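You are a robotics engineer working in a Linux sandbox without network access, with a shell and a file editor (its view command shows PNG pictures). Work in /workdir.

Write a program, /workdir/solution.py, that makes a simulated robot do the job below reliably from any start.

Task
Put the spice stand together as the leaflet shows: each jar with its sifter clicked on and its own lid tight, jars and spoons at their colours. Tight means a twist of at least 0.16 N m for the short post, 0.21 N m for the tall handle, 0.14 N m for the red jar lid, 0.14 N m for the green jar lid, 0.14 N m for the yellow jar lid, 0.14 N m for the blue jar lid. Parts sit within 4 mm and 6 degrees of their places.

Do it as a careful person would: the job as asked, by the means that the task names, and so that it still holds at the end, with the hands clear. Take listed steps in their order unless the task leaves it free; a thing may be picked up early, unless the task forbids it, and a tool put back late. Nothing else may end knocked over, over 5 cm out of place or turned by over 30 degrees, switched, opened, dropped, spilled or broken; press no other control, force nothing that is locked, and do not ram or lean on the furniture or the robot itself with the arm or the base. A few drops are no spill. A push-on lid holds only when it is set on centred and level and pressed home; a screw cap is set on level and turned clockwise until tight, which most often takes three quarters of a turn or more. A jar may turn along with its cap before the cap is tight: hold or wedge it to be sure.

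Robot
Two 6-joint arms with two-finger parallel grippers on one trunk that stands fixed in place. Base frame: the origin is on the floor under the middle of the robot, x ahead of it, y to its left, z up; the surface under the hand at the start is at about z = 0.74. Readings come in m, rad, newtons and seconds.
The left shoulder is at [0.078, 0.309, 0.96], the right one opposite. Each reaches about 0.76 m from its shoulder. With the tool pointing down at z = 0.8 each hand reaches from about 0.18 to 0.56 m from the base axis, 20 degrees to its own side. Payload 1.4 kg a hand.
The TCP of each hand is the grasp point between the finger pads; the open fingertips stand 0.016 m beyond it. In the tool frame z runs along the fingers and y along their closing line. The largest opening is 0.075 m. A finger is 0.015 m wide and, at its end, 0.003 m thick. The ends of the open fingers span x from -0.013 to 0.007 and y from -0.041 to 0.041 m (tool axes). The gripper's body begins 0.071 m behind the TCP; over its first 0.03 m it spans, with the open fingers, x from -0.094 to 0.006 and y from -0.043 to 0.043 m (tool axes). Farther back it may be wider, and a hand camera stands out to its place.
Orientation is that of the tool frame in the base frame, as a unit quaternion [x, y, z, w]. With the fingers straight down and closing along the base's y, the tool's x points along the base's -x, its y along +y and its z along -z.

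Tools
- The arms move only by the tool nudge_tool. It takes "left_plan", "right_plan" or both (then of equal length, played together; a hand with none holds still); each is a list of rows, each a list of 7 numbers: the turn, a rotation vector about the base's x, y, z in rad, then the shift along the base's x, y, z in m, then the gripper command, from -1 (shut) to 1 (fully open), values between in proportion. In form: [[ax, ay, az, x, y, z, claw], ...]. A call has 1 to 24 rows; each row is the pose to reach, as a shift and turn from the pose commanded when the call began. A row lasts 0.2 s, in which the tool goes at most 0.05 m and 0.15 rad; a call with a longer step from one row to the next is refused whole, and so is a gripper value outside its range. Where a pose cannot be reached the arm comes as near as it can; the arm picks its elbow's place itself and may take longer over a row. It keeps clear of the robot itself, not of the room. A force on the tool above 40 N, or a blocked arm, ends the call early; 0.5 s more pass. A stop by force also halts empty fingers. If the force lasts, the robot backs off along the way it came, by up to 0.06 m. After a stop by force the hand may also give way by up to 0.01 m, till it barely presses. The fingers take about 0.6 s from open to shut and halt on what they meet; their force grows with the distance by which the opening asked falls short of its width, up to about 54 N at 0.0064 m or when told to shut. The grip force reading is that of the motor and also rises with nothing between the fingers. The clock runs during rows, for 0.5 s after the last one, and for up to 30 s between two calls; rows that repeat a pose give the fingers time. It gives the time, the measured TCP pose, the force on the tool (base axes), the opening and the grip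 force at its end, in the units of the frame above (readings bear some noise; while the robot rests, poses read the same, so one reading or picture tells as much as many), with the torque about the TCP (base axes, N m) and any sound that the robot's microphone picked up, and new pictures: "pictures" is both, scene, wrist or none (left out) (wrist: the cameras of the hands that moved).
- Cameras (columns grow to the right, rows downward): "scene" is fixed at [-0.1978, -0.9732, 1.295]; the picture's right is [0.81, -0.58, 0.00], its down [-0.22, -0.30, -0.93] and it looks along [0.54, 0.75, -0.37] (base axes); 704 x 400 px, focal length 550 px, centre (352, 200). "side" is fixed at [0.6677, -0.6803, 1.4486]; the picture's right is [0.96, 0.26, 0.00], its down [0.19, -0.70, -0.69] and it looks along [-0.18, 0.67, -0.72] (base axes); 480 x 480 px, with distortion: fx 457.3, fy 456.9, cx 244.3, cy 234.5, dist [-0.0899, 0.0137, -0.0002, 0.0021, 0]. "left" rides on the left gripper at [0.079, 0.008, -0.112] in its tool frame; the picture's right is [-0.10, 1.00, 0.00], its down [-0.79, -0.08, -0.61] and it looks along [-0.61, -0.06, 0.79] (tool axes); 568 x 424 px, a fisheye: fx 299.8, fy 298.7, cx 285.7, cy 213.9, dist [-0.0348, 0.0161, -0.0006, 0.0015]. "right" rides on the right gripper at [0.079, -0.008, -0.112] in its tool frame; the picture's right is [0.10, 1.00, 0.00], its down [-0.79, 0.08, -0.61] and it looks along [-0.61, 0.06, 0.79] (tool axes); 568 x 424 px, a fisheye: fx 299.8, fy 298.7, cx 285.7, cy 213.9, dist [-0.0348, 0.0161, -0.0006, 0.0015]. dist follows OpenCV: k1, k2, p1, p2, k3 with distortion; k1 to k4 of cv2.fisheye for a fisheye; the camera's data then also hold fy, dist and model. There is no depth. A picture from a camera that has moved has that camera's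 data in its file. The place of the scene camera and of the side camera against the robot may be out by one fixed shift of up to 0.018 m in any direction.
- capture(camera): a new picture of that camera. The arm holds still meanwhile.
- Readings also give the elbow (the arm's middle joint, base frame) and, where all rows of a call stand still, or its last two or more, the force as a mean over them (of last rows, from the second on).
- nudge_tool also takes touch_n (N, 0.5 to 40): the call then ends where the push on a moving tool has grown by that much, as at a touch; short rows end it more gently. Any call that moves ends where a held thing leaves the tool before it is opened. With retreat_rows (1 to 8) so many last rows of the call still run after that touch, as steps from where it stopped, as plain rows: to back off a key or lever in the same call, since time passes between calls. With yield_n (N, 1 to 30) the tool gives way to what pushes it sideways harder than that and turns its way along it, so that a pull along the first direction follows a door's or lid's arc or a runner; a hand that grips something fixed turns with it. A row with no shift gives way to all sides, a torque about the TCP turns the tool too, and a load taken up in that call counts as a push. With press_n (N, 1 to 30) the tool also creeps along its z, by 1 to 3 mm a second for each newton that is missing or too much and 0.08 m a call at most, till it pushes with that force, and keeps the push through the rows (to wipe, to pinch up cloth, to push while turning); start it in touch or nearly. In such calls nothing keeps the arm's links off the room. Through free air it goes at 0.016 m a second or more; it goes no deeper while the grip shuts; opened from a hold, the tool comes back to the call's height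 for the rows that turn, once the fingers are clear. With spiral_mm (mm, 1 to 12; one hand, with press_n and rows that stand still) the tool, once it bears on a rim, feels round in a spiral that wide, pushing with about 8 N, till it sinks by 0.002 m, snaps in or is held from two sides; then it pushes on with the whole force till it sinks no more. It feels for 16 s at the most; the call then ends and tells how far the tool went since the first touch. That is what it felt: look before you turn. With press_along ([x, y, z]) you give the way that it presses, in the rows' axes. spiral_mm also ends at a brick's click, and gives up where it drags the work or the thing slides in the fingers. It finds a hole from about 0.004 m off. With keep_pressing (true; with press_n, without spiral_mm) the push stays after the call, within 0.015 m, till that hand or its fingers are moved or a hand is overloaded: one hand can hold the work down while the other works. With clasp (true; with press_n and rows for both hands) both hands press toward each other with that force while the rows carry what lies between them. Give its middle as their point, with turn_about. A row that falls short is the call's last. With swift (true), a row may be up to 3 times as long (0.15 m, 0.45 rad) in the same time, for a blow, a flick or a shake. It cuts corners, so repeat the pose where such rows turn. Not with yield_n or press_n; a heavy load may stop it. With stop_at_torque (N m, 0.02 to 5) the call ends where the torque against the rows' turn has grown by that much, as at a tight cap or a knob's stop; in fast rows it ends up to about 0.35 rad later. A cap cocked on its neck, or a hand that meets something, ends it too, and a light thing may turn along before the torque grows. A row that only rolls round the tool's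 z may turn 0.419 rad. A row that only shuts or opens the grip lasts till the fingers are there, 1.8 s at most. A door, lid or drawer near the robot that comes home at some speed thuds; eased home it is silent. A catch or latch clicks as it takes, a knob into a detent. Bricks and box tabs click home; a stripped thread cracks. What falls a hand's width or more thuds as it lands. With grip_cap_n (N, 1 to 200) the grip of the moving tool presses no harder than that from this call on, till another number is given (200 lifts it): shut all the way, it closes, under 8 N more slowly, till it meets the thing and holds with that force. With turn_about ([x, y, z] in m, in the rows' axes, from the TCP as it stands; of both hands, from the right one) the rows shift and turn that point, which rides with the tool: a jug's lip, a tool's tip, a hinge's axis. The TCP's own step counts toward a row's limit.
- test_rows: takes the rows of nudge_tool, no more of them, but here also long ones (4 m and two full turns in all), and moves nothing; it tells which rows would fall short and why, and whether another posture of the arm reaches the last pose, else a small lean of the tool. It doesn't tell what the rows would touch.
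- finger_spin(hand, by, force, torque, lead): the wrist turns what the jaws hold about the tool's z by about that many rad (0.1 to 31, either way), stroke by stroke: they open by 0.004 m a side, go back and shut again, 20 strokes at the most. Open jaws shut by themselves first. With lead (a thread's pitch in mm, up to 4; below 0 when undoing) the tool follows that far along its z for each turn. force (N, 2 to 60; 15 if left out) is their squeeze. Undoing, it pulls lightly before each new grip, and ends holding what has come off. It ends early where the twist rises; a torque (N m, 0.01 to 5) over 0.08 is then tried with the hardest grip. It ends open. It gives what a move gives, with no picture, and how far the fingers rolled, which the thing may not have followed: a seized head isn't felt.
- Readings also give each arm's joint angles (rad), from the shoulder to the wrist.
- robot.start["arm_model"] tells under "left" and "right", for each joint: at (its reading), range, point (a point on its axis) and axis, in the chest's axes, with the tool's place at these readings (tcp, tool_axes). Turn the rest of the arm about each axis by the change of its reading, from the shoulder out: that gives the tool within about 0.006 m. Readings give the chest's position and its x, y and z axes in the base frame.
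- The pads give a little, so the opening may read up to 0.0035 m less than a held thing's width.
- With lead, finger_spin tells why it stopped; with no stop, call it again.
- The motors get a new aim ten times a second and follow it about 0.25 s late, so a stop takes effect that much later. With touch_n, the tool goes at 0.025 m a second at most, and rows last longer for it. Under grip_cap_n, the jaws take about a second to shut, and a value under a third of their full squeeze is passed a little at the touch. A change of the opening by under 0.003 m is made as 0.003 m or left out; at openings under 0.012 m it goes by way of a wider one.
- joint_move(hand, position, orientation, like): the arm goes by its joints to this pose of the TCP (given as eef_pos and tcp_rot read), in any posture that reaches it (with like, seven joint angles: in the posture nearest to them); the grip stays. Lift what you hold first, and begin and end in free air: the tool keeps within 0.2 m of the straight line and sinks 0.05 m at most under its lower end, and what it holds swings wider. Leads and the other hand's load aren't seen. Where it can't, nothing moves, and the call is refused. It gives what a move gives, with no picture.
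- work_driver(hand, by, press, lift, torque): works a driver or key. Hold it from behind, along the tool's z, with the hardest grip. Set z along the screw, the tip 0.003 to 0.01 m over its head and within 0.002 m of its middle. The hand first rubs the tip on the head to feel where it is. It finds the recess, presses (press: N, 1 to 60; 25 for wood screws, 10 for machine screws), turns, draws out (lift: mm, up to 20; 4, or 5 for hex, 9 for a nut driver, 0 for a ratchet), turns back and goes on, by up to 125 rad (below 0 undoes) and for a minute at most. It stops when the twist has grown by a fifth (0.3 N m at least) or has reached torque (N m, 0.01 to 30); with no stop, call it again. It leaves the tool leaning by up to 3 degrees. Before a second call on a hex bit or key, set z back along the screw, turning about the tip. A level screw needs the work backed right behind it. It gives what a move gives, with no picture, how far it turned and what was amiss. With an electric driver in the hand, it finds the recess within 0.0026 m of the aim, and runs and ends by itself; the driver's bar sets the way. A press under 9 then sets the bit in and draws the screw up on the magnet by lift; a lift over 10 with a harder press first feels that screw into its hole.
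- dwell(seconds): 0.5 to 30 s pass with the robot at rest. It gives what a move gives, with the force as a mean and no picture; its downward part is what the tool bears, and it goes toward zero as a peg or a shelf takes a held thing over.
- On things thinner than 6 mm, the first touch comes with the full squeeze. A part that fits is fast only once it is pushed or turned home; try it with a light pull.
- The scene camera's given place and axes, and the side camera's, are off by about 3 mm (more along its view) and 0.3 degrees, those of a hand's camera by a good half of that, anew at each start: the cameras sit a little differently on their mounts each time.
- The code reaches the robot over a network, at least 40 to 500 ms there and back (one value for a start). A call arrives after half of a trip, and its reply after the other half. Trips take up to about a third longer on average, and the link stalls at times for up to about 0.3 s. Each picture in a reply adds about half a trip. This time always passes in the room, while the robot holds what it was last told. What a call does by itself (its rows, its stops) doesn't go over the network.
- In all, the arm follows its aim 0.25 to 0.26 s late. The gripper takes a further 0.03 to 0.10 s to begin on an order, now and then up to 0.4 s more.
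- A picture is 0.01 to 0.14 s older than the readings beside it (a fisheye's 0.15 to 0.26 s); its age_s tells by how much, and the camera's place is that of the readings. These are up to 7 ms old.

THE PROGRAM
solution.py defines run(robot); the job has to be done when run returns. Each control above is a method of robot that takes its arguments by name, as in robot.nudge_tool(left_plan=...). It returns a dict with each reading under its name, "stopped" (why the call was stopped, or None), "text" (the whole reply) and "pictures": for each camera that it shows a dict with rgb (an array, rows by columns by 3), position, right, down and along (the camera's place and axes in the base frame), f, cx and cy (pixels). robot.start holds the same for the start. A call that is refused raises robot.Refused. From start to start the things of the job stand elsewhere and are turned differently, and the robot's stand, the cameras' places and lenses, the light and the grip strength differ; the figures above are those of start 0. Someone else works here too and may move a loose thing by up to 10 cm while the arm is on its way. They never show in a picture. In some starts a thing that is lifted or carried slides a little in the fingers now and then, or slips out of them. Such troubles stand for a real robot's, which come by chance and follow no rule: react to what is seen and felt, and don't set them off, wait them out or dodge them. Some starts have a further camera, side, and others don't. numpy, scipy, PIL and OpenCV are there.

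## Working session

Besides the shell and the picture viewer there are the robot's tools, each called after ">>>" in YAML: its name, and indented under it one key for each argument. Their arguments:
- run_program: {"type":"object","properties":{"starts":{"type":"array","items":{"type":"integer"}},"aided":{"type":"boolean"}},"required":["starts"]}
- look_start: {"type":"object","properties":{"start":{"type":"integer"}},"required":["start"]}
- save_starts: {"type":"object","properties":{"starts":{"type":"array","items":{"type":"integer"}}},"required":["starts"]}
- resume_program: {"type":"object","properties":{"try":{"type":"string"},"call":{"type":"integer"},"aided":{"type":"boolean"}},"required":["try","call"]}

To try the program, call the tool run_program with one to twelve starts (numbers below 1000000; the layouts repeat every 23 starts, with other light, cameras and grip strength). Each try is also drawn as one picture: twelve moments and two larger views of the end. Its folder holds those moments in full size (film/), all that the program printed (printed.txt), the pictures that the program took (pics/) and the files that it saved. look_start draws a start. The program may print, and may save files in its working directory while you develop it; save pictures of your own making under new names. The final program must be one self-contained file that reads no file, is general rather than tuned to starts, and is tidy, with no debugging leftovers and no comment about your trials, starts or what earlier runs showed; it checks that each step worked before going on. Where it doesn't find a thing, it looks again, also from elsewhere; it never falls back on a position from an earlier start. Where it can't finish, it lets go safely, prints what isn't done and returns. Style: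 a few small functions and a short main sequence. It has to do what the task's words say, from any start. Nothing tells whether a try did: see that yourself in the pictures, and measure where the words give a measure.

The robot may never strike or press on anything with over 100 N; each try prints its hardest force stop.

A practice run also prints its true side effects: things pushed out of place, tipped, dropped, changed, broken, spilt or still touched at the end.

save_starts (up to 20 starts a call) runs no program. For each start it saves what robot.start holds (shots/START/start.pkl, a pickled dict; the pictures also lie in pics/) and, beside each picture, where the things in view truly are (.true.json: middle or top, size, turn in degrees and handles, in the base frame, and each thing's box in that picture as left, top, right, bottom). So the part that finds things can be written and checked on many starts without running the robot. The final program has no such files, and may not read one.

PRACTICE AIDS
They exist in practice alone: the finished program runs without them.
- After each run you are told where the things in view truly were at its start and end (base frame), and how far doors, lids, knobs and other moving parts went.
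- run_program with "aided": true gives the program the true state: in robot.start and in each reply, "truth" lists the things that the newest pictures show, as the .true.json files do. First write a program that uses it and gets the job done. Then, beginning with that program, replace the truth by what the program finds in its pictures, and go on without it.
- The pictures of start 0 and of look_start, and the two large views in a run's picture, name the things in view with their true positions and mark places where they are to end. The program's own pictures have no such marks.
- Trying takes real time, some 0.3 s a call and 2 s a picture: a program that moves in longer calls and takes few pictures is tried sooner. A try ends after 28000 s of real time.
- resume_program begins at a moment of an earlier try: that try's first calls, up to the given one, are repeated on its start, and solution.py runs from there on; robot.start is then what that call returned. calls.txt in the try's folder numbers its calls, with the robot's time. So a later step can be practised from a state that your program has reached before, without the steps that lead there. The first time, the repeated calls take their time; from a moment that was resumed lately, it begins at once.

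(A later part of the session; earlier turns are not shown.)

```bash
cd /workdir && cat src/a_geometry.py src/b_parts.py
```

```text
"""Puts the spice stand together: post, plate, handle, jars, sifters, lids, spoons."""
from collections import namedtuple
from functools import cache

import cv2
import numpy as np
from scipy.spatial import ConvexHull
from scipy.spatial.transform import Rotation

# ---------------------------------------------------------------- geometry

X, Y, Z = np.eye(3)
TABLE = 0.74
MM = 0.001


def norm(v):
    return np.linalg.norm(v, axis=-1)


def unit(v):
    return v / np.maximum(norm(v), 1e-12)[..., None]


def turn(v):
    v = np.asarray(v, float)
    return Rotation.from_rotvec(v.reshape(-1, 3)).as_matrix().reshape(v.shape[:-1] + (3, 3))


def rotvec(R):
    return Rotation.from_matrix(R[..., :3, :3]).as_rotvec()


def frame(R=np.eye(3), p=np.zeros(3)):
    T = np.zeros(np.broadcast_shapes(np.shape(R)[:-2], np.shape(p)[:-1]) + (4, 4))
    T[..., :3, :3], T[..., :3, 3], T[..., 3, 3] = R, p, 1
    return T


def about(axis, angle):
    return frame(turn(np.multiply.outer(angle, axis)))


def shift(p):
    return frame(p=p)


def twist(v):
    return frame(turn(v[:3]), v[3:6])


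def inv(T):
    return np.linalg.inv(T)


def apply(T, points):
    return points @ np.swapaxes(T[..., :3, :3], -1, -2) + (T[:3, 3] if T.ndim == 2 else T[..., None, :3, 3])


def polar(radius, angle):
    return np.stack([radius * np.cos(angle), radius * np.sin(angle), 0 * radius * angle], -1)


def circle(n):
    return np.arange(n) * 2 * np.pi / n


def adjoint(T):
    """Maps a small turn and shift in the frame T to the same motion in the base frame."""
    R = T[:3, :3]
    return np.block([[R, np.zeros((3, 3))], [np.cross(T[:3, 3], R.T).T, R]])


def tool_pose(p, yaw=0.0, pitch=0.0, roll=0.0):
    """The tool at p, leaning by pitch from straight down toward the heading yaw."""
    return shift(p) @ about(Z, yaw) @ about(Y, np.pi - pitch) @ about(Z, roll)


# ---------------------------------------------------------------- kinematics

LIMITS = np.array([[-2.58, 3.01], [-1.53, 2.05], [0.035, 3.05], [-1.535, 1.535], [0.035, 3.10], [-2.06, 2.06]])


def shoulder(side):
    return np.array([0.06, 0.3 * side, 0.96])


def links(side, q):
    """The frames of the six joints and of the tool, for one or many sets of joint angles."""
    steps = [shift(shoulder(side)) @ about(Z, -side * q[..., 0]),
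             shift(0.02 * X) @ about(Y, q[..., 1]),
             shift(0.264 * Z) @ about(Y, q[..., 2] - np.pi / 2),
             shift([0.245, 0, 0.06]) @ about(Y, q[..., 3] - np.pi / 2),
             shift(-0.074 * Z) @ about(X, side * (q[..., 4] - np.pi / 2)),
             about(Z, side * q[..., 5]),
             about(Y, np.pi) @ shift([0.044, 0, 0.1663])]
    for k in range(1, 7):
        steps[k] = steps[k - 1] @ steps[k]
    return steps


def fk(side, q):
    return links(side, q)[-1]


def screws(side, q):
    """The motion (turn, then shift of the base origin) that each joint gives the tool."""
    chain = links(side, q)
    axes = np.stack([T[..., :3, :3] @ axis for T, axis in zip(chain, (-side * Z, Y, Y, Y, side * X, side * Z))], -1)
    return np.concatenate([axes, np.cross(np.stack([T[..., :3, 3] for T in chain[:6]], -1), axes, axis=-2)], -2)


def jacobian(side, q, point):
    S = screws(side, q)
    return S[..., 3:, :] + np.cross(S[..., :3, :], point[..., None], axis=-2)


def margin(q):
    """How far (rad) the joints keep from their limits."""
    return np.minimum(q - LIMITS[:, 0], LIMITS[:, 1] - q).min(-1)


def ik(side, T):
    """Joint angles for one or many tool poses, and how far (rad) they keep from any limit."""
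    x, z = T[..., :3, 0], T[..., :3, 2]
    hub = T[..., :3, 3] - 0.044 * x - 0.1663 * z - shoulder(side)
    heading = np.arctan2(hub[..., 1], hub[..., 0])
    out, across = polar(1, heading), polar(1, heading + np.pi / 2)
    pitch = np.arctan2((z * out).sum(-1), -z[..., 2])
    swing = np.arcsin(np.clip((z * across).sum(-1), -1, 1))
    unrolled = -np.cos(pitch)[..., None] * out - np.sin(pitch)[..., None] * Z
    roll = np.arctan2((np.cross(unrolled, x) * z).sum(-1), (unrolled * x).sum(-1))
    r = norm(hub[..., :2]) - 0.02 - 0.074 * np.sin(pitch)
    h = hub[..., 2] + 0.074 * np.cos(pitch)
    upper, fore, crook = 0.264, np.hypot(0.245, 0.06), np.arctan2(0.06, 0.245)
    stretch = (r * r + h * h - upper ** 2 - fore ** 2) / (2 * upper * fore)
    bend = np.arccos(np.clip(stretch, -1, 1))
    lift = np.arctan2(r, h) - np.arctan2(fore * np.sin(bend), upper + fore * np.cos(bend))
    q = np.stack([-side * heading, lift, bend + crook, np.pi - pitch - lift - bend - crook,
                  np.pi / 2 + side * swing, -side * roll], -1)
    return q, np.minimum(margin(q), np.where(stretch < 1, 0.4 * bend, 1 - stretch))


# ---------------------------------------------------------------- the parts

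COLOURS = ("green", "yellow", "blue", "red")
SHADES = COLOURS + ("white", "wood", "lit", "steel")
BASE_TOP, POST_TOP, PLATE_TOP, JAR_TOP = 16 * MM, 40 * MM, 8 * MM, 91 * MM
SIFTER_FOOT, LID_FOOT = 85 * MM, 75 * MM
HOLE_RADIUS = 24.5 * MM
HOLES = dict(zip(COLOURS, polar(50 * MM, circle(4) + np.pi / 4)))
SOCKETS = dict(zip(COLOURS, polar(67 * MM, circle(4))))
SPOONS = {"green": (105, 14.5), "yellow": (100, 12), "blue": (96, 9.5), "red": (112, 18)}   # length, bowl's radius


def profiles(kind, colour):
    """A part as turned solids: where each stands, and its corners as (radius, height, shade of the next face)."""
    here = np.eye(4)
    if kind == "base":
        return [(here, [(0, 0, None), (81.8, 0, None), (81.8, 16, "white"), (0, 16, None)]),
                (here, [(3.9, 16, "steel"), (3.9, 28, "steel"), (0, 28, None)])]
    if kind == "stand":
        return [(here, [(0, 0, None), (91, 0, "white"), (91, 122, "white"), (20, 122, None), (20, 165, None)])]
    if kind == "post":
        return [(here, [(0, 0, "steel"), (4.2, 0, "wood"), (13.4, 0, "wood"), (13.4, 40, "wood"), (0, 40, None)]),
                (here, [(3.9, 40, "steel"), (3.9, 60, "steel"), (0, 60, None)])]
    if kind == "handle":
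        corners = [(4.2, 0), (11, 0), (11, 14), (7.5, 27), (7.3, 65), (15, 77), (15, 91), (11, 97), (0, 97)]
        return [(here, [(0, 0, "steel")] + [(r, z, "wood") for r, z in corners])]
    if kind == "plate":
        solids = [(here, [(0, 0, None), (81.7, 0, "white"), (81.7, 8, "white"), (0, 8, None)])]
        for c in COLOURS:
            solids += [(shift(HOLES[c]), [(31, 8, None), (30, 8, c), (25.3, 8, None), (24.5, 8, None)]),
                       (shift(SOCKETS[c]), [(11, 8, None), (9.7, 8, c), (9.7, 22, c), (0, 22, None)])]
        return solids
    if kind == "jar":
        spice = "lit" if colour == "blue" else colour
        return [(here, [(23, 0, None), (23, 19, "glass"), (23, 70, "glass"), (18, 78, "glass"), (18, 91, None)]),
                (here, [(23, 19, colour), (23, 25.2, "lit"), (23, 49.9, colour), (23, 60.1, None), (23, 61, None)]),
                (here, [(21.3, 61, spice), (21.3, 68.7, spice), (13.7, 76, spice), (13.7, 80.8, spice),
                        (0, 80.8, None)])]
    if kind == "spoon":
        length, r = SPOONS[colour]
        bowl = [(r * np.sin(a), -r * np.cos(a), colour) for a in np.linspace(0, np.pi / 2, 4)] + [(0, 0, None)]
        return [(here, [(0, 0, colour), (5.25, 0, colour), (5.25, 68, colour), (4, 77, None)]),
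                (shift([4.5 * MM, 0, (length - r) * MM]) @ about(Y, np.pi / 2), bowl)]
    r, h, shade = (18.5, 8.7, "white") if kind == "sifter" else (22.9, 20.6, colour)
    return [(here, [(0, 0, shade), (r, 0, shade), (r, h, shade), (0, h, None)])]


class Shape:
    """The edges that a part can show, and the cylinders that it fills."""

    def __init__(self, kind, colour):
        rims, flanks, rods = [], [], []
        for T, corners in profiles(kind, colour):
            rz = np.array([c[:2] for c in corners], float) * MM
            run = unit(np.diff(rz, axis=0))
            normal = run[:, ::-1] * [1, -1]
            for k, (_, _, shade) in enumerate(corners[:-1]):
                (r0, z0), (r1, z1) = rz[k], rz[k + 1]
                if z1 > z0:
                    rods.append([*apply(T, z0 * Z), *T[:3, 2], z1 - z0, max(r0, r1), min(r0, r1) * (shade != "glass")])
                if shade not in SHADES:
                    continue
                count = int(np.ceil((z1 - z0) / (4 * MM)))
                for r, z in rz[k] + np.outer(np.arange(count) + 0.5, rz[k + 1] - rz[k]) / max(count, 1):
                    flanks += [[*apply(T, z * Z), *T[:3, 2], r, *normal[k], s, SHADES.index(shade)] for s in (1, -1)]
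                for end, other in ((k, k - 1), (k + 1, k + 1)):
                    if rz[end, 0] == 0 or not 0 <= other < len(run):
                        continue
                    inward = run[k] * (k - other)
                    painted = shade not in ("lit", corners[other][2])
                    if painted or inward @ normal[other] < 0:
                        out = polar(1, circle(max(12, int(rz[end, 0] / (0.7 * MM))))) @ T[:3, :3].T
                        P, own, next_to, into = (out * a + T[:3, 2] * b for a, b in
                                                 (rz[end], normal[k], normal[other], inward))
                        rims.append(np.c_[P + T[:3, 3], np.cross(out, T[:3, 2]), into,
                                          np.full(len(out), SHADES.index(shade)), own, next_to,
                                          np.full(len(out), painted)])
        self.rims, self.flanks, self.rods = np.vstack(rims), np.array(flanks), np.array(rods)
        self.skin = np.vstack([apply(T, polar(r * MM, circle(max(6, int(r / 3)))) + z * MM * Z)
                               for T, corners in profiles(kind, colour) for r, z, _ in corners if r])

    def outline(self, eye):
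        """Rows of point, tangent, inward direction and shade for the edges that face this eye."""
        sight = unit(eye - self.rims[:, :3])
        own, other = (sight * self.rims[:, 10:13]).sum(1), (sight * self.rims[:, 13:16]).sum(1)
        rims = self.rims[(own > 0.12) & ((other < 0) | (self.rims[:, 16] > 0)), :10]
        centre, axis = self.flanks[:, :3], self.flanks[:, 3:6]
        r, nr, nz, sign, shade = self.flanks[:, 6:].T[..., None]
        height = ((eye - centre) * axis).sum(1)[:, None]
        toward = eye - centre - height * axis
        cos = (r - nz / nr * height) / np.maximum(norm(toward), 1e-6)[:, None]
        out = unit(toward) * cos + np.cross(axis, unit(toward)) * sign * np.sqrt(np.maximum(1 - cos ** 2, 0))
        flanks = np.c_[centre + r * out, nr * axis - nz * out, -nr * out - nz * axis, shade]
        return np.vstack([rims, flanks[np.abs(cos[:, 0]) < 0.9]])


class Part:
    """One thing of the job. Its frame has z along its axis and the origin at its foot."""

    def __init__(self, kind, colour=None):
        self.kind, self.colour = kind, colour
        self.name = f"{colour} {kind}" if colour else kind
        self.shape = Shape(kind, colour)
        rods = self.shape.rods
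        ends = np.vstack([rods[:, :3], rods[:, :3] + rods[:, 3:6] * rods[:, 6:7]])
        self.height = SPOONS[colour][0] * MM if kind == "spoon" else ends[:, 2].max()
        self.radius = rods[:, 7].max()
        self.reach = norm(self.shape.skin - self.height / 2 * Z).max()
        self.round, self.long = kind not in ("plate", "spoon"), kind in ("post", "handle", "spoon")
        self.parent, self.local, self.slot = None, np.eye(4), None
        self.holder, self.seat = None, None
        self.lost, self.seated, self.done, self.evidence = True, False, False, 0

    @property
    def found(self):
        return not self.lost and getattr(self.parent, "found", True)

    @property
    def vague(self):
        return not self.seated and (self.lost or self.evidence < 0.42)

    @property
    def wooden(self):
        return self.kind in ("post", "handle")

    @property
    def socketed(self):
        """Whether it is a spoon that was last known to be in its socket."""
        return self.kind == "spoon" and self.parent is self.holder

    @property
    def loose(self):
        return not self.seated and self.kind not in ("base", "plate", "stand")

    @property
    def pose(self):
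        return self.parent.pose @ self.local

    @property
    def middle(self):
        return apply(self.pose, self.height / 2 * Z)

    @property
    def lying(self):
        return self.pose[2, 2] < 0.7

    @property
    def place(self):
        return self.holder.pose @ self.seat

    @property
    def skew(self):
        """The angle by which a spoon has to turn in its socket for its bowl to open outward."""
        return np.angle(complex(*self.seat[:2, 3]) / complex(*self.local[:2, 0]))

    def spins(self, pose):
        """Whether the part can be put there however it is turned about its axis."""
        return self.round or (self.kind == "spoon" and pose[2, 2] > 0.7)

    def rest(self, lying):
        """Its pose when it rests on a surface with its middle over the origin."""
        if not lying:
            return np.eye(4)
        if self.kind == "spoon":
            length, r = SPOONS[self.colour]
            foot, slope = 5 * MM, (r - 9.5) / (length - r)
        else:
            foot, slope = {"post": (13.5 * MM, 0), "handle": (11 * MM, 0.052), "jar": (23 * MM, 0)}[self.kind]
        return shift([self.height / 2, 0, foot]) @ about(Y, slope - np.pi / 2)

    def attitudes(self):
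        """The rests in which to look for it: the one in which it is laid out and, later, one after a fall."""
        if self.kind == "plate":
            heights = [BASE_TOP + POST_TOP] if self.seated else [12 * MM] + [0] * bool(self.parent)
            return [shift(height * Z) for height in heights]
        topples = self.parent and (self.wooden or self.kind == "jar")
        return [self.rest(self.long)] + ([self.rest(not self.long)] if topples else [])

    def rods(self, pose=None):
        pose = self.pose if pose is None else pose
        rods = self.shape.rods
        return np.c_[apply(pose, rods[:, :3]), rods[:, 3:6] @ pose[:3, :3].T, rods[:, 6:]]

    def distance(self, points):
        """How far the points keep from this part."""
        local = apply(inv(self.pose), points)
        nearest = np.full(points.shape[:-1], np.inf)
        for k, rod in enumerate(self.shape.rods):
            along = (local - rod[:3]) @ rod[3:6]
            side = np.sqrt(np.maximum(((local - rod[:3]) ** 2).sum(-1) - along ** 2, 0)) - rod[7]
            if self.kind == "plate" and k == 0:
                side = np.maximum(side, HOLE_RADIUS - norm(np.abs(local[..., :2]) - HOLES["green"][:2]))
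            end = np.abs(along - rod[6] / 2) - rod[6] / 2
            outside = np.hypot(np.maximum(side, 0), np.maximum(end, 0))
            nearest = np.minimum(nearest, outside + np.minimum(np.maximum(side, end), 0))
        return nearest


# ---------------------------------------------------------------- the hand

def finger_balls():
    """One finger as balls (x, y, z, radius), its pad lying in the plane y = 0."""
    levels, width, thick = (-62, -52, -45, -35, -20, 0, 16), (102, 102, 78, 57, 39, 20, 6), (26, 26, 20, 16, 10, 6, 3)
    balls = []
    for z in (14.5, 11, 6.5, 1, -6, -14, -23, -33, -44, -58):
        r, far = np.interp(z, levels, thick) / 2, np.interp(z, levels, width)
        balls += [(x, r, z, r) for x in np.linspace(6 - r, r - far, 3 if z > 5 else 4 if z > -10 else 5)]
    return np.array(balls) * MM


FINGER, EYE = finger_balls(), np.array([79, 0, -112]) * MM
BODY = np.array([(x, y, -78, 15) for x in (-6, -31, -57, -82) for y in (-31, 0, 31)]
                + [(-44, 0, z, 35) for z in (-108, -140)]) * MM


def hand_balls(side, gap):
    """Fingers, body and, last, the camera on its stick, as balls in the tool frame, for one or many openings."""
    camera = [(x, 8 * side, -122, 7) for x in (0, 14, 28, 42, 56, 70)] + [(87, 9 * side, -122, 19)]
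    balls = np.vstack([FINGER, FINGER * [1, -1, 1, 1], BODY, np.array(camera) * MM])
    travel = np.repeat([0.5, -0.5, 0], [len(FINGER), len(FINGER), len(BODY) + len(camera)])
    return balls + np.multiply.outer(gap, np.outer(travel, [0, 1, 0, 0]))


def arm_balls(side, q, gap):
    """Centres and radii of hand, wrist and forearm, with a margin that grows away from the TCP."""
    chain, hand = links(side, q), hand_balls(side, gap)
    elbow, wrist, knuckle = (chain[k][..., :3, 3] for k in (2, 3, 4))
    limb = np.stack([knuckle, wrist, 0.75 * wrist + 0.25 * elbow, (wrist + elbow) / 2], -2)
    shut = hand_balls(side, 0)
    radii = np.r_[shut[:, 3] + 0.03 * np.maximum(norm(shut[:, :3]) - 0.02, 0), np.full(4, 0.04)]
    return np.concatenate([apply(chain[6], hand[..., :3]), limb], -2), radii
```

```bash
cd /workdir && cat src/c_vision.py src/d_scene.py
```

```text
# ---------------------------------------------------------------- pictures

def soft(x):
    return np.clip(np.maximum(0.5 + x, 0.15 + 0.1 * x), 0, 1)


def shade_maps(rgb):
    """How well each pixel fits each of the SHADES, from 0 to 255."""
    r, g, b = cv2.split(np.log(cv2.GaussianBlur(rgb.astype(np.float32), (0, 0), 0.8) + 8))
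    warm, deep, lit = r - g, g - b, soft((np.maximum(np.maximum(r, g), b) - 3.7) / 0.4)
    maps = [soft((0.11 - warm) / 0.1) * soft((deep - 0.3) / 0.15),
            soft((deep - 2.5 * warm - 0.25) / 0.3) * soft((warm - 0.06) / 0.1),
            soft((-0.15 - deep) / 0.25),
            soft((warm - 0.62) / 0.2),
            soft((0.17 - np.abs(warm)) / 0.1) * soft((0.28 - np.abs(deep)) / 0.15),
            soft((0.2 - np.abs(warm - 0.34)) / 0.08) * soft((deep - 0.33) / 0.15)
            * soft((0.6 - deep + 2.5 * warm) / 0.3),
            np.ones_like(lit)]
    steel = np.maximum(soft((0.5 - deep) / 0.2), 1 - lit)
    return (np.dstack([shade * lit for shade in maps] + [steel]) * 255).astype(np.uint8)


def lab(rgb):
    return cv2.cvtColor(rgb.astype(np.float32) / 255, cv2.COLOR_RGB2Lab) * np.float32([0.7, 1, 1])


def edge_maps(rgb):
    """Edge direction as a vector of the doubled angle, less the grain around it: one coarse map and one fine."""
    picture = cv2.GaussianBlur(lab(rgb), (0, 0), 0.8)
    gx, gy = (cv2.Sobel(picture, cv2.CV_32F, dx, 1 - dx, scale=1 / 8) for dx in (1, 0))
    edges = np.dstack([(gx * gx - gy * gy).sum(2), 2 * (gx * gy).sum(2)])
    edges *= 127 / (norm(edges)[..., None] + 3.0)
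    edges = np.clip(edges - cv2.blur(edges, (41, 41)), -127, 127)
    return [cv2.GaussianBlur(edges, (0, 0), blur).astype(np.int8) for blur in (2.5, 0.7)]


def hidden(points, eye, rods):
    """Which points have one of the cylinders between them and the eye."""
    reach = norm(eye - points)[:, None]
    sight = (eye - points) / reach
    offset = points[:, None] - rods[:, :3]
    along, climb = (offset * rods[:, 3:6]).sum(-1), sight @ rods[:, 3:6].T + 1e-9
    enter, leave = np.sort([(0.4 * MM - along) / climb, (rods[:, 6] - 0.4 * MM - along) / climb], axis=0)
    enter, leave = np.maximum(enter, 0), np.minimum(leave, reach)
    slope = (offset * sight[:, None]).sum(-1) - along * climb
    t = np.clip(-slope / (1 - climb ** 2 + 1e-9), enter, leave)
    miss = (offset ** 2).sum(-1) - along ** 2 + 2 * t * slope + t * t * (1 - climb ** 2)
    return ((leave > enter) & (miss < np.maximum(rods[:, 8] - 0.5 * MM, 0) ** 2)).any(1)


def screened(points, eye, tool, gap):
    """Which points have the hand between them and the eye."""
    balls = hand_balls(0, gap)[:-7]
    centres, sight = apply(tool, balls[:, :3]) - eye, points - eye
    along = np.minimum(unit(sight) @ centres.T, norm(sight)[:, None])
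    miss = (centres ** 2).sum(1) - 2 * along * (unit(sight) @ centres.T) + along ** 2
    return (miss < (balls[:, 3] * 1.15 + 1.5 * MM) ** 2).any(1)


class View:
    """A picture of a hand's camera, with the arm as it stood."""

    def __init__(self, arm, picture):
        self.arm, self.q, self.gap = arm, arm.q - arm.lean * BACKLASH, arm.gap
        axes = Rotation.from_matrix(np.transpose([picture[k] for k in ("right", "down", "along")])).as_matrix()
        self.mount = inv(fk(arm.side, arm.q)) @ frame(axes, picture["position"])
        self.focal = np.array([picture["f"], picture["fy"]])
        self.centre = np.array([picture["cx"], picture["cy"]]) - 0.5
        self.lens = [*picture["dist"][::-1], 1]
        self.rgb = picture["rgb"]
        self.size = np.array(self.rgb.shape[1::-1])
        self.shades, self.edges = shade_maps(self.rgb), edge_maps(self.rgb)
        self.place()

    def place(self):
        """Puts the camera where the arm's present calibration has it."""
        self.tool = fk(self.arm.side, self.q + self.arm.offset(self.q))
        self.pose = self.tool @ self.mount @ twist(self.arm.error[18:])

    def pixels(self, points):
        seen = (points - self.pose[:3, 3]) @ self.pose[:3, :3]
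        r = norm(seen[..., :2]) + 1e-12
        angle = np.minimum(np.arctan2(r, seen[..., 2]), 1.5)
        return seen[..., :2] * (angle * np.polyval(self.lens, angle ** 2) / r)[..., None] * self.focal + self.centre

    def rays(self, pixels):
        flat, angles = (pixels - self.centre) / self.focal, np.linspace(0, 1.5, 300)
        angle = np.interp(norm(flat), angles * np.polyval(self.lens, angles ** 2), angles)
        return np.c_[unit(flat) * np.sin(angle)[:, None], np.cos(angle)]

    def shows(self, points, rods=()):
        """Which points lie in the picture with neither the hand nor one of the cylinders in front."""
        pixels, eye = self.pixels(points), self.pose[:3, 3]
        ok = ((pixels > 6) & (pixels < self.size - 7)).all(-1) & (norm((pixels - self.centre) / self.focal) < 0.97)
        ok[ok] = ~screened(points[ok], eye, self.tool, self.gap)
        if len(rods) and ok.any():
            ok[ok] = ~hidden(points[ok], eye, rods)
        return ok


class Outline:
    """The edge points of a part, at a supposed pose, as one view would show them."""

    def __init__(self, view, part, pose, others, most=110):
        rows = part.shape.outline(apply(inv(pose), view.pose[:3, 3]))
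        shown = view.shows(apply(pose, rows[:, :3]), np.vstack([part.rods(pose), others]))
        self.view, self.share = view, shown.mean()
        rows = rows[shown]
        rows = rows[np.linspace(0, len(rows) - 1, min(most, len(rows))).astype(int)]
        self.rows, points = rows, apply(pose, rows[:, :3])
        self.pixels, self.shade = view.pixels(points), rows[:, 9].astype(int)
        moves = np.stack([view.pixels(points + 1e-5 * axis) - self.pixels for axis in pose[:3, :3].T], -1) * 1e5
        tangent, inward = (np.einsum("mij,mj->mi", moves, rows[:, k:k + 3]) for k in (3, 6))
        normal = unit(tangent[:, ::-1] * [1, -1])
        self.normal = normal * -np.sign((normal * inward).sum(1))[:, None]
        self.slope = np.concatenate([np.cross(rows[:, None, :3], moves), moves], -1)

    def __len__(self):
        return len(self.pixels)

    def match(self, steps, level):
        """For each small motion of the part and each point, the evidence of an edge with the right shade inside."""
        def index(pixels):
            at = np.clip(pixels + 0.5, 0, self.view.size - 1).astype(int)
            return at[..., 1], at[..., 0]
        pixels = self.pixels + (steps @ self.slope.reshape(-1, 6).T).reshape(len(steps), -1, 2)
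        nx, ny = self.normal.T
        edge = self.view.edges[level][index(pixels)]
        inside = self.view.shades[(*index(pixels - (3, 2.2)[level] * self.normal), self.shade)]
        along = edge[..., 0] * (nx * nx - ny * ny) + edge[..., 1] * (2 * nx * ny)
        return (along + 15) * inside / (142 * 255)

    def edges(self, reach=3.0):
        """How far out each edge truly lies (pixels), and which of them were found."""
        steps = np.arange(-reach - 1, reach + 1.1, 0.5)
        grid = (self.pixels[:, None] + self.normal[:, None] * steps[:, None]).astype(np.float32)
        cut = lab(np.clip(cv2.remap(self.view.rgb.astype(np.float32), grid, None, cv2.INTER_CUBIC), 0, 255))
        cut = cv2.GaussianBlur(cut, (7, 1), 1.2)
        rise = norm(cut[:, 2:] - cut[:, :-2])
        before, peak, after = rise[:, :-2], rise[:, 1:-1], rise[:, 2:]
        at = np.clip(grid[:, 2:-2] - 2.2 * self.normal[:, None] + 0.5, 0, self.view.size - 1).astype(int)
        shade = self.view.shades[at[..., 1], at[..., 0], self.shade[:, None]]
        good = (peak >= before) & (peak >= after) & (peak > 1.0) & (shade > 10)
        best = (good * np.sqrt(peak * (shade + 30.0)) * np.exp(-(steps[2:-2] / reach) ** 2)).argmax(1)
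        a, b, c, found = (x[np.arange(len(best)), best] for x in (before, peak, after, good))
        return steps[2:-2][best] + 0.25 * (a - c) / np.minimum(a - 2 * b + c, -1e-6), found


def best_step(outlines, spread, tries=500):
    """The small motion, among those that the covariance allows, that best lays the outlines on the edges."""
    values, vectors = np.linalg.eigh(spread)
    root = vectors * np.sqrt(np.maximum(values, 0))
    total = sum(map(len, outlines))
    swing = np.sqrt(sum(((o.slope @ root) ** 2).sum((0, 1)) for o in outlines) / total) + 1e-6
    random, best = np.random.default_rng(0), np.zeros((1, 6))
    for level, pixels, count, keep in ((0, 99, tries, 8), (0, 3, 150, 6), (1, 1.5, 150, 4), (1, 0.6, 100, 1)):
        if level or swing.max() > 2.5:
            noise = random.normal(size=(count, 6)) * np.minimum(pixels / swing, 1.3 if pixels == 99 else 0.7)
            best = np.vstack([best, best[np.arange(count) % len(best)] + noise])
            score = sum(o.match(best @ root.T, level).sum(1) for o in outlines)
            best = best[np.argsort(0.006 * total * (best ** 2).sum(1) - score)[:keep]]
    return root @ best[0]


# ---------------------------------------------------------------- what the robot knows

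DEG = np.pi / 180
ARM_SPREAD = np.r_[np.array([0.5, 0.7, 0.7, 1.3, 1.4, 3]) * DEG,      # joint offsets
                   np.array([0, 1, 1, 5, 5, 0]) * DEG,                # sag per metre of lever
                   np.array([0.1, 0.1, 0.1, 0.2, 0.2, 0.25]) * DEG,   # what differs from posture to posture
                   np.full(3, 0.25 * DEG), np.full(3, 1.5 * MM)]      # the camera on its mount
CLUES = {"base": [("white", 45, BASE_TOP * Z, 3)],      # shade, size of its patch, where it is on the part, tries
         "plate": [("blue", 22, HOLES["blue"] + PLATE_TOP * Z, 6)],
         "lid": [(None, 14, 20 * MM * Z, 4)],
         "sifter": [("white", 11, 9 * MM * Z, 6)],
         "jar": [(None, 16, 55 * MM * Z, 4)],
         "spoon": [(None, 12, 65 * MM * Z, 4)],
         "handle": [("wood", 14, 48 * MM * Z, 12)],
         "post": [("wood", 11, 25 * MM * Z, 14), ("white", 5, 50 * MM * Z, 6)]}
CELL = 4 * MM
GRID = np.stack(np.meshgrid(np.arange(0.1, 0.9, CELL), np.arange(-0.6, 0.6, CELL), [0], indexing="ij"), -1)[:, :, 0]


def cells(points):
    """Columns and rows of points in the GRID."""
    return np.rint((points - GRID[0, 0])[..., 1::-1] / CELL).astype(np.int32)


def around(point, radius):
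    """The area of the GRID about a point."""
    return norm((GRID - point)[..., :2]) < radius


def sigma(tilt, yaw, slide, height):
    return np.array([tilt * DEG, tilt * DEG, yaw * DEG, slide * MM, slide * MM, height * MM])


class Table:
    parent, slot = None, slice(0, 6)

    def __init__(self):
        self.local = shift([0.5, 0, TABLE])

    @property
    def pose(self):
        return self.local

    def spot(self, xy, yaw=0.0):
        """The pose on the table top under this point."""
        return self.pose @ shift([*(xy[:2] - self.pose[:2, 3]), 0]) @ about(Z, yaw)


class Scene:
    """The arms' calibration and the poses of all parts, kept by one Kalman filter."""

    def __init__(self, arms):
        self.arms, self.table = arms, Table()
        self.base, self.plate, self.post, self.handle = (Part(k) for k in ("base", "plate", "post", "handle"))
        self.jars, self.lids, self.spoons = ([Part(k, c) for c in COLOURS] for k in ("jar", "lid", "spoon"))
        self.sifters = [Part("sifter") for _ in COLOURS]
        self.all = [self.base, self.plate, *self.lids, *self.jars, *self.spoons, *self.sifters, self.handle, self.post]
        self.steps = [[self.post], [self.plate], [self.handle], self.jars, self.sifters, self.lids, self.spoons]
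        seats = [(self.post, self.base, BASE_TOP * Z), (self.plate, self.post, POST_TOP * Z),
                 (self.handle, self.post, (POST_TOP + PLATE_TOP) * Z)]
        for c, jar, sifter, lid, spoon in zip(COLOURS, *self.steps[3:]):
            seats += [(jar, self.plate, HOLES[c] - POST_TOP * Z), (spoon, self.plate, SOCKETS[c] - POST_TOP * Z),
                      (sifter, jar, SIFTER_FOOT * Z), (lid, jar, LID_FOOT * Z)]
        for part, holder, place in seats:
            part.holder, part.seat = holder, shift(place)
        for k, arm in enumerate(arms):
            arm.slot = slice(6 + 24 * k, 30 + 24 * k)
        for k, part in enumerate(self.all):
            part.slot = slice(54 + 6 * k, 60 + 6 * k)
        self.spread = np.diag(np.r_[sigma(0.05, 1, 10, 2), ARM_SPREAD, ARM_SPREAD, np.zeros(6 * len(self.all))] ** 2)

    @property
    def known(self):
        return [part for part in self.all if part.found]

    def put(self, part, pose, parent, doubt, at=None):
        """Says where a part is and what it rests on or is held by."""
        part.parent, part.local, part.lost = parent, inv(parent.pose) @ pose, False
        self.spread[part.slot] = self.spread[:, part.slot] = 0
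        self.loosen(part, doubt, at)

    def loosen(self, part, doubt, at=None):
        """Allows for a motion of the part, given in the frame at."""
        root = adjoint(inv(part.pose) @ (shift(part.middle) if at is None else at)) * doubt
        self.spread[part.slot, part.slot] += root @ root.T

    def jostle(self, part):
        """Allows for the play of a seated part and of all that bears it, after it has been pushed on."""
        plays = {"jar": sigma(0.3, 0, 1.2, 0), "plate": sigma(0.1, 2, 0.3, 0), "base": sigma(0, 0, 0.5, 0)}
        if part.seated:
            self.loosen(part, sigma(0.2, 0, 0.05, 0.7))
        while (part := part.holder) and part.found:
            self.loosen(part, plays.get(part.kind, np.zeros(6)))

    def influence(self, thing):
        """How the filter's state moves a part or a hand, in the base frame."""
        S = np.zeros((6, len(self.spread)))
        if thing in self.arms:
            S[:, thing.slot][:, :18] = screws(thing.side, thing.q) @ thing.slack(thing.q)
        elif thing:
            S = self.influence(thing.parent)
            S[:, thing.slot] = adjoint(thing.pose)
        return S

    def seen_from(self, view, part):
        """How the filter's state moves a part against the camera, in the part's frame."""
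        S, arm = self.influence(part), view.arm
        S[:, arm.slot] -= np.c_[screws(arm.side, view.q) @ arm.slack(view.q), adjoint(view.pose)]
        S = adjoint(inv(part.pose)) @ S
        S[2] *= not part.round
        return S

    def correct(self, H, miss, noise):
        gain = np.linalg.solve(H @ self.spread @ H.T + noise, H @ self.spread).T
        step = gain @ miss
        self.spread -= gain @ H @ self.spread
        self.spread = (self.spread + self.spread.T) / 2
        for arm in self.arms:
            arm.error = arm.error + step[arm.slot]
        for thing in self.known + [self.table]:
            thing.local = thing.local @ twist(step[thing.slot])

    def rods(self, but=None):
        return np.vstack([np.zeros((0, 9))] + [part.rods() for part in self.known if part is not but])

    def measure(self, view, part, enough=0.5):
        """Fits one part to a picture. Gives the share of its edges that were found, or None if that tells nothing."""
        S, others = self.seen_from(view, part), self.rods(but=part)
        spread, step = S @ self.spread @ S.T, np.zeros(6)
        for narrow in (1, 0.2, 0):
            outline = Outline(view, part, part.pose @ twist(step), others)
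            if len(outline) < 14:
                return None
            if narrow:
                step = step + best_step([outline], spread * narrow)
        offset, found = outline.edges()
        J = np.einsum("mi,mij->mj", outline.normal, outline.slope)
        miss, sight = offset + J @ step, apply(inv(part.pose), view.pose[:3, 3])
        scale = view.focal[0] / norm(sight) * MM
        same = 4 if part.parent in self.arms else 1     # a held part shows the same errors in each picture
        shared = np.c_[np.full(len(J), 0.3 + 0.12 * scale), 0.25 * outline.normal, 0.003 * same * J[:, 3:] @ sight,
                       J @ adjoint(shift(part.height / 2 * Z)) * sigma(0.25 * same, 0.2 * same, 0.12, 0.12)]
        model, trust = J @ spread @ J.T + shared @ shared.T, found * 1.0
        for width in (2.0, 1.2, 0.9, 0.9):
            noise = (0.6 + 0.15 * scale) ** 2 / (trust + 1e-6)
            left = noise * np.linalg.solve(model + np.diag(noise), miss)
            trust = found / (1 + (left / width / (0.8 + 0.15 * scale)) ** 2) ** 2
        support = (trust > 0.3).mean()
        if support >= enough:
            self.correct(J @ S, miss, shared @ shared.T + np.diag(noise))
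            view.place()
        elif outline.share < 0.4:
            return None
        return support

    def absorb(self, view, first=None):
        """Takes in all that a picture shows. Gives, for each part in sight, the share of its edges found."""
        arm = view.arm
        fade, local = arm.fade(view.q), arm.slot.start + np.arange(12, 18)
        self.spread[local] *= fade
        self.spread[:, local] *= fade
        self.spread[local, local] += ARM_SPREAD[12:18] ** 2 * (1.1 - fade ** 2)
        arm.error[12:18] *= fade
        arm.seen_at = view.q
        view.place()
        support = {}
        for part in sorted(self.known, key=lambda p: (p.kind in ("post", "handle", "jar"), p is first)):
            if norm(part.middle - view.pose[:3, 3]) < 0.5:
                share = self.measure(view, part)
                if part in (first, self.base, self.plate) and share is not None and share < 0.5:
                    share = self.catch(view, part)
                if share is not None:
                    support[part] = share
        if self.plate.seated and self.plate in support:
            support[self.base] = max(support.get(self.base, 0), support[self.plate])
        return support

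    def catch(self, view, part):
        """Fits a part that may have shifted more than was allowed for. A mounted plate shifts with the base."""
        mover = self.base if part is self.plate and part.seated else part
        free = mover.parent is not self.table or not mover.round
        for doubt, enough in ((sigma(1.5 * free, 3, 1.5, free), 0.5), (sigma(5 * free, 10, 4, 3 * free), 0.55)):
            spread = self.spread.copy()
            self.loosen(mover, doubt)
            if (share := self.measure(view, part, enough) or 0) >= enough:
                return share
            self.spread = spread
        return self.measure(view, part, 0.36)

    def calibrate(self, views):
        """Finds the joints' offsets from spots that several pictures show alike."""
        sift, features, pairs = cv2.SIFT_create(500, contrastThreshold=0.03), [], []
        for view in views:
            grey = cv2.cvtColor(view.rgb, cv2.COLOR_RGB2GRAY)
            bright = cv2.erode((cv2.blur(grey, (7, 7)) > 60).astype(np.uint8), np.ones((5, 5)))
            bright[int(0.75 * len(grey)):] = 0
            spots, looks = sift.detectAndCompute(grey, bright)
            if len(spots) > 10:
                rays = view.rays(np.array([s.pt for s in spots]) - 0.25)
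                pairs += [(views.index(view), k, *rays[a.queryIdx], *others[a.trainIdx])
                          for k, others, their in features for a, b in cv2.BFMatcher().knnMatch(looks, their, 2)
                          if a.distance < 0.7 * b.distance]
                features.append((views.index(view), rays, looks))
        pairs = np.array(pairs)
        scale = np.tile(ARM_SPREAD * (np.arange(24) // 6 != 2), 2)
        free = np.flatnonzero(scale)

        def misses(x):
            for arm, error in zip(self.arms, (np.eye(48)[:, free] @ x * scale).reshape(2, 24)):
                arm.error = error
            for view in views:
                view.place()
            A, B = np.array([view.pose for view in views])[pairs[:, :2].T.astype(int)]
            a, b = (np.einsum("nij,nj->ni", T[:, :3, :3], pairs[:, k:k + 3]) for T, k in ((A, 2), (B, 5)))
            line = unit(A[:, :3, 3] - B[:, :3, 3])
            return (np.cross(a, b) * line).sum(1) / np.hypot(norm(np.cross(line, a)), norm(np.cross(line, b)))

        x = np.zeros(len(free))
        for width in (0.06, 0.03, 0.015, 0.008, 0.005, 0.004):
            miss = misses(x)
            J = np.transpose([(misses(x + 0.01 * step) - miss) * 100 for step in np.eye(len(x))])
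            weight = 1 / (1 + (miss / width) ** 2) ** 2
            weight *= 60 / weight.sum() / 0.003 ** 2
            spread = np.linalg.inv(J.T * weight @ J + np.eye(len(x)))
            x = x - spread @ (J.T * weight @ miss + x)
        misses(x)
        self.spread[np.ix_(free + 6, free + 6)] = spread * np.outer(scale[free], scale[free])

    def clues(self, part, views, area, shade, size, height, count):
        """The likeliest places for a patch of this shade, in a top view made from all pictures."""
        points = GRID + height * Z
        total, seen = np.zeros((2, *GRID.shape[:2]), np.float32)
        for view in views:
            picture = view.shades[..., SHADES.index(shade)].astype(np.float32) / 255
            if shade == "wood":
                picture = cv2.erode(picture, np.ones((5, 5))) * norm(view.edges[1].astype(np.float32)) / 127
            free = (view.shades[..., SHADES.index("lit")] > 200).astype(np.uint8)
            free[int(0.62 * len(free)):] = 0
            for other in self.known:
                if other is not part:
                    hull = cv2.convexHull(view.pixels(apply(other.pose, other.shape.skin)).astype(np.int32))
                    cv2.fillConvexPoly(free, hull, 0)
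            pixels = view.pixels(points).astype(np.float32)
            free = cv2.remap(cv2.erode(free, np.ones((7, 7))), pixels, None, cv2.INTER_NEAREST)
            weight = (norm(points - view.pose[:3, 3]) / 0.3) ** -3 * free
            total += weight * cv2.remap(picture, pixels, None, cv2.INTER_LINEAR)
            seen += weight
        top = total / (seen + 0.1)
        heat = cv2.GaussianBlur(top, (0, 0), size / 4) - (0.8 + 1 / size) * cv2.GaussianBlur(top, (0, 0), size / 1.8)
        heat[~area], places = -1, []
        for _ in range(count):
            places.append(points.reshape(-1, 3)[heat.argmax()])
            heat[norm(points - places[-1]) < max(2.2 * size, 25) * MM] = -1
        return places

    def rate(self, part, pose, views, doubt):
        """Moves a supposed pose onto the edges of several pictures. Gives the evidence, which has to come
        from all sides of the part, and the better pose."""
        others = self.rods(but=part)
        outlines = [o for o in (Outline(view, part, pose, others, 40) for view in views) if len(o) > 8]
        if not outlines:
            return 0.0, pose
        root = adjoint(inv(pose) @ shift(apply(pose, part.height / 2 * Z))) * doubt
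        root[2] *= not part.round
        step = best_step(outlines, root @ root.T)
        evidence = np.concatenate([o.match(step[None], 1)[0] for o in outlines])
        rows = np.vstack([o.rows for o in outlines])
        sides = (rows[:, 1] > 0) + 2 * np.minimum(rows[:, 2] / part.height * 3, 2).astype(int) * (pose[2, 2] < 0.7)
        counts = np.bincount(sides)
        means = np.maximum(np.bincount(sides, evidence) + 0.3, 0.3) / (counts + 4)
        return np.exp(np.average(np.log(means), weights=np.minimum(counts, 12))), pose @ twist(step)

    def guesses(self, part, views, area, rest):
        """Rough fits of a part in this rest at all likely places, each with the views that show it best."""
        lying = rest[2, 2] < 0.7
        for shade, size, mark, count in CLUES[part.kind]:
            mark = apply(rest, mark)
            height = self.table.pose[2, 3] + mark[2]
            for place in self.clues(part, views, area, shade or part.colour, size, height, count):
                near = sorted((v for v in views if v.shows(place[None] + 0.01 * Z, self.rods(but=part))[0]),
                              key=lambda v: norm(v.pose[:3, 3] - place))[:5]
                slide = 18 if lying and part.height > 0.08 else min(size, 13)
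                for yaw in circle(12 if lying or not part.round else 1):
                    pose = self.table.spot(place, yaw) @ shift(mark * [-1, -1, 0]) @ rest
                    yield *self.rate(part, pose, near[:3], sigma(0, 10, slide, 0)), near

    def find(self, part, views, area, ruled_out=()):
        """Searches the pictures for a loose part within an area of the GRID. Gives the evidence and the pose."""
        def merit(guess):
            evidence, pose, _ = guess
            new = all(norm(apply(pose, part.height / 2 * Z) - place) > 0.03 for place in ruled_out)
            return evidence * (new and not (part.wooden and self.overlaps(part, pose)))

        found = [guess for rest in part.attitudes() for guess in self.guesses(part, views, area, rest)]
        for doubt, keep in ((sigma(0, 6, 6, 0), 16), (sigma(0, 3, 2, 0), 8), (sigma(0, 1, 1, 0), 3)):
            doubt = doubt + sigma(3, 0, 0, 2) * (part.kind == "plate")
            found = sorted(found, key=merit, reverse=True)[:keep]
            found = [(*self.rate(part, self.settled(part, pose), near, doubt), near) for _, pose, near in found]
        evidence, pose, _ = max(found, key=merit)
        return evidence, self.settled(part, pose)

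    def overlaps(self, part, pose):
        """Whether a part at this pose would reach into another."""
        skin = apply(pose, part.shape.skin)
        return any(other.distance(skin).min() < -5 * MM for other in self.known
                   if other is not part and norm(other.middle - skin[0]) < other.reach + 2 * part.reach)

    def best_fit(self, part, poses, views, doubts):
        """Moves supposed poses onto the edges of the pictures, in ever smaller steps. Gives the likeliest."""
        for doubt in doubts:
            evidence, poses = zip(*(self.rate(part, pose, views, doubt) for pose in poses))
        return poses[np.argmax(evidence)]

    def settled(self, part, pose):
        """The nearest pose in which a loose part rests on the table."""
        if part.kind == "plate":
            return pose
        axis = pose[:3, 2]
        spot = self.table.spot(apply(pose, part.height / 2 * Z), np.arctan2(-axis[1], -axis[0]))
        return spot @ part.rest(axis[2] < 0.7)
```

```bash
cd /workdir && sed -n 583,652p runs/049_start132/log.txt | cut -c1-230
```

```text
[946 2128s] CONFIRM blue lid [0.5 0.4 4.3] tilt 0.4 
[946 2128s] STROKE blue lid right span 45 tilt 0 cost 8.7
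[948 2132s]   look blue lid 0.86 moved [ 0.2 -0.4  1. ] 0.4deg low:
[950 2136s]   look blue lid 0.94 moved [ 0.1 -0.1  0.3] 0.4deg low:
[954 2142s]   settle 4 [-0.2 -0.6 -0.5] bias [ 2.4 -0.8 -3.6  0.6 -1.7  2.6] spare 0.15
[955 2143s]   settle 1 [-0.6  0.3 -1. ] bias [ 2.3 -1.9 -3.5  0.7 -0.3  1.7] spare 0.15
[956 2145s]   grip 44.9 F 52
[957 2148s]   push [ -0.  -0. -25.] off [-3.8 -2.5 -5. ] rot [-0.8  1.2  0. ] F [-2.1, -3.9, 25.8] Mz 0.09 axis 0.09
[958 2151s]   push [ -0.  -0. -25.] off [-2.1  0.8 -4.2] rot [-0.4  0.6  0.3] F [-2.6, -2.0, 26.5] Mz 0.09 axis 0.09
[962 2158s]   look blue lid 0.90 moved [0.5 0.3 0.5] 0.3deg low:
[963 2160s]   settle 1 [-0.5 -0.6  0.7] bias [ 3.1  1.  -4.3 -1.  -0.8  2.4] spare 0.14
[964 2161s]   grip 44.9 F 52
[965 2164s]   push [ -0.  -0. -25.] off [-3.6 -3.5 -6. ] rot [-1.1  1.3  0. ] F [-3.3, -3.3, 27.2] Mz 0.12 axis 0.12
[966 2167s]   push [ -0.  -0. -25.] off [-2.8  0.1 -4.6] rot [-0.5  0.7  0. ] F [-3.1, -1.7, 26.4] Mz 0.08 axis 0.08
[970 2174s]   look blue lid 0.80 moved [0.5 0.1 0.5] 0.4deg low:
[971 2176s]   settle 1 [-0.1 -0.2 -0.1] bias [ 3.   0.3 -2.9 -0.2  1.1  2.2] spare 0.13
[972 2178s]   grip 44.9 F 52
[973 2181s]   push [ -0.  -0. -25.] off [-3.7 -2.7 -5.6] rot [-1.1  1.5 -0.2] F [-1.5, -3.0, 26.7] Mz 0.09 axis 0.09
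[974 2183s]   push [ -0.  -0. -25.] off [-1.9  0.8 -4.5] rot [-0.5  0.6 -0.1] F [-2.2, -4.1, 25.1] Mz 0.15 axis 0.15
[975 2185s]   push [ -0.  -0. -25.] off [-1.8 -0.4 -4.4] rot [-0.5  0.7  0.1] F [-1.3, -0.1, 27.4] Mz 0.11 axis 0.11
[979 2193s]   look blue lid 0.90 moved [ 0.6 -0.4  0.4] 0.3deg low:
[980 2194s]   settle 1 [0.1 1.  1.3] bias [ 5.  -0.1  0.1 -2.   1.9  3. ] spare 0.13
[981 2196s]   grip 44.9 F 52
[982 2199s]   push [ -0.  -0. -25.] off [-4.1 -1.5 -4.1] rot [-0.8  1.3  0.2] F [-1.1, -1.2, 26.6] Mz 0.11 axis 0.11
[983 2202s]   push [ -0.  -0. -25.] off [-1.8  0.9 -3.2] rot [-0.3  0.5  0.3] F [-2.9, -1.5, 26.8] Mz 0.08 axis 0.08
[987 2209s]   look blue lid 0.97 moved [-0.5  0.5  0. ] 0.2deg low:
[988 2211s]   settle 1 [-0.2  0.1 -0.3] bias [ 4.9  0.9 -2.   0.7  1.7  3.7] spare 0.13
[989 2213s]   grip 44.9 F 52
[990 2216s]   push [ -0.  -0. -25.] off [-4.  -2.5 -5.1] rot [-1.1  1.2  0.1] F [-1.4, -3.6, 25.5] Mz 0.05 axis 0.05
[991 2218s]   push [ -0.  -0. -25.] off [-2.1  0.6 -4. ] rot [-0.5  0.6 -0. ] F [-3.5, -1.7, 26.9] Mz 0.15 axis 0.15
[992 2220s]   push [ -0.  -0. -25.] off [-1.6  0.9 -3.9] rot [-0.5  0.5  0.1] F [-2.5, -1.9, 27.0] Mz 0.07 axis 0.07
[996 2227s]   look blue lid 0.97 moved [ 0.5 -0.2  0.2] 0.2deg low:
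[998 2230s]   settle 2 [-0.2  0.4 -1.9] bias [ 5.1 -3.2  2.5 -2.1  1.9  2.2] spare 0.13
[999 2232s]   grip 44.4 F 51
[1000 2235s]   push [ -0.  -0. -25.] off [-5.1 -2.6 -8.3] rot [-1.1  1.3  0.4] F [-0.7, -2.6, 24.6] Mz 0.15 axis 0.15
[1001 2237s]   push [ -0.  -0. -25.] off [-3.  -0.9 -4.2] rot [-0.1  0.7  0.3] F [-1.0, -1.1, 20.8] Mz 0.11 axis 0.11
[1002 2240s]   push [ -0.  -0. -25.] off [-2.   1.3 -6.6] rot [-0.4  0.8  0.2] F [-1.6, -1.0, 25.7] Mz 0.06 axis 0.06
[1006 2247s]   look blue lid 0.93 moved [-0.   0.5  0.1] 0.1deg low:
[1008 2250s]   settle 2 [-0.7  1.1  0.6] bias [ 3.5 -2.1  2.4 -3.9  0.7  1.6] spare 0.13
[1009 2252s]   grip 44.9 F 52
[1010 2255s]   push [ -0.  -0. -25.] off [-4.2 -2.6 -6.1] rot [-1.   1.   0.3] F [-1.7, -3.2, 24.7] Mz 0.12 axis 0.12
[1011 2258s]   push [ -0.  -0. -25.] off [-1.1  0.4 -5.1] rot [-0.2  0.4  0. ] F [-1.3, -0.4, 25.6] Mz 0.12 axis 0.12
[1015 2265s]   look blue lid 0.89 moved [ 0.6 -1.  -0.1] 0.2deg low:
[1016 2266s]   settle 1 [-0.2 -0.1  0.1] bias [ 4.1 -2.9  4.2 -5.8  1.5  0.6] spare 0.12
[1017 2268s]   grip 45.1 F 52
[1018 2271s]   push [ -0.  -0. -25.] off [-3.9 -3.2 -5.8] rot [-1.1  1.2 -0. ] F [-1.9, -3.3, 25.8] Mz 0.08 axis 0.08
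[1019 2274s]   push [ -0.  -0. -25.] off [-1.8  0.7 -4.3] rot [-0.6  0.5  0.4] F [-2.7, -1.8, 26.0] Mz 0.12 axis 0.12
[1023 2281s]   look blue lid 1.00 moved [-0.2  0.3  0. ] 0.1deg low:
[1024 2283s]   settle 1 [-0.8 -0.2 -2.2] bias [ 2.9 -4.5  2.9 -4.9  3.   0.9] spare 0.12
[1025 2285s]   grip 44.4 F 52
[1026 2288s]   push [ -0.  -0. -25.] off [-4.7 -3.6 -7.8] rot [-0.9  1.3  0.4] F [-1.6, -2.4, 24.8] Mz 0.13 axis 0.13
[1027 2291s]   push [ -0.  -0. -25.] off [-1.7  1.3 -5.8] rot [-0.2  0.4  0.4] F [-2.0, -1.9, 25.5] Mz 0.06 axis 0.06
[1031 2298s]   look blue lid 0.77 moved [ 5.3  5.2 -1. ] 0.9deg low:
[1033 2301s]   settle 2 [ 0.4 -0.5 -0.3] bias [ 3.2 -5.9  5.8 -3.   0.   0.4] spare 0.12
[1034 2303s]   grip 46.5 F 52
[1035 2306s]   push [ -0.  -0. -25.] off [-3.  -4.2 -5.9] rot [-1.   1.   0.3] F [0.3, -1.3, 25.4] Mz 0.15 axis 0.15
[1036 2308s]   push [ -0.  -0. -25.] off [-3. -4. -6.] rot [-1.  1.  0.] F [-0.1, -2.6, 25.4] Mz 0.10 axis 0.10
[1037 2311s]   push [ -0.  -0. -25.] off [-1.8 -4.1 -4.7] rot [-1.6  0.3  0.5] F [-1.6, -1.1, 26.8] Mz 0.14 axis 0.14
[1041 2318s]   look blue lid 0.79 moved [ 1.8 -5.   1.5] 1.5deg low:
[1042 2320s]   settle 1 [-0.6  1.  -0.1] bias [ 1.7 -3.9  3.  -0.8 -1.4 -1.3] spare 0.17
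[1043 2322s]   grip 45.5 F 52
[1044 2324s]   push [ -0.  -0. -25.] off [-3.5 -2.6 -6.6] rot [-1.   1.4  0.5] F [-1.9, -1.7, 26.9] Mz 0.13 axis 0.13
[1045 2327s]   push [ -0.  -0. -25.] off [-2.8 -0.4 -4.6] rot [-1.   0.9  1.4] F [-3.5, 0.1, 26.4] Mz 0.36 axis 0.36
[1046 2329s]   push [ -0.  -0. -25.] off [-2.3  1.1 -2.2] rot [-0.4  0.5  4.4] F [-1.2, 2.9, 22.4] Mz 0.77 axis 0.77
[1047 2331s]   push [ -0.  -0. -25.] off [-2.6  1.7 -3.6] rot [-0.7  0.9  4.6] F [-4.1, 2.2, 27.2] Mz 0.88 axis 0.88
[1052 2339s]   look blue lid 0.68 moved [-1.8  1.1 -0.5] 0.9deg low:
[1052 2339s] CONFIRM blue lid [1.5 3.6 2.1] tilt 3.1 
[1052 2339s] DONE blue lid
[1052 2339s] MOUNT red lid real 3123 cpu 117 pics 435 moves 2483 MB 254
[1052 2339s] MOVE r red lid h12 t-0 p0 i0 -> up [0.38, -0.13]
```

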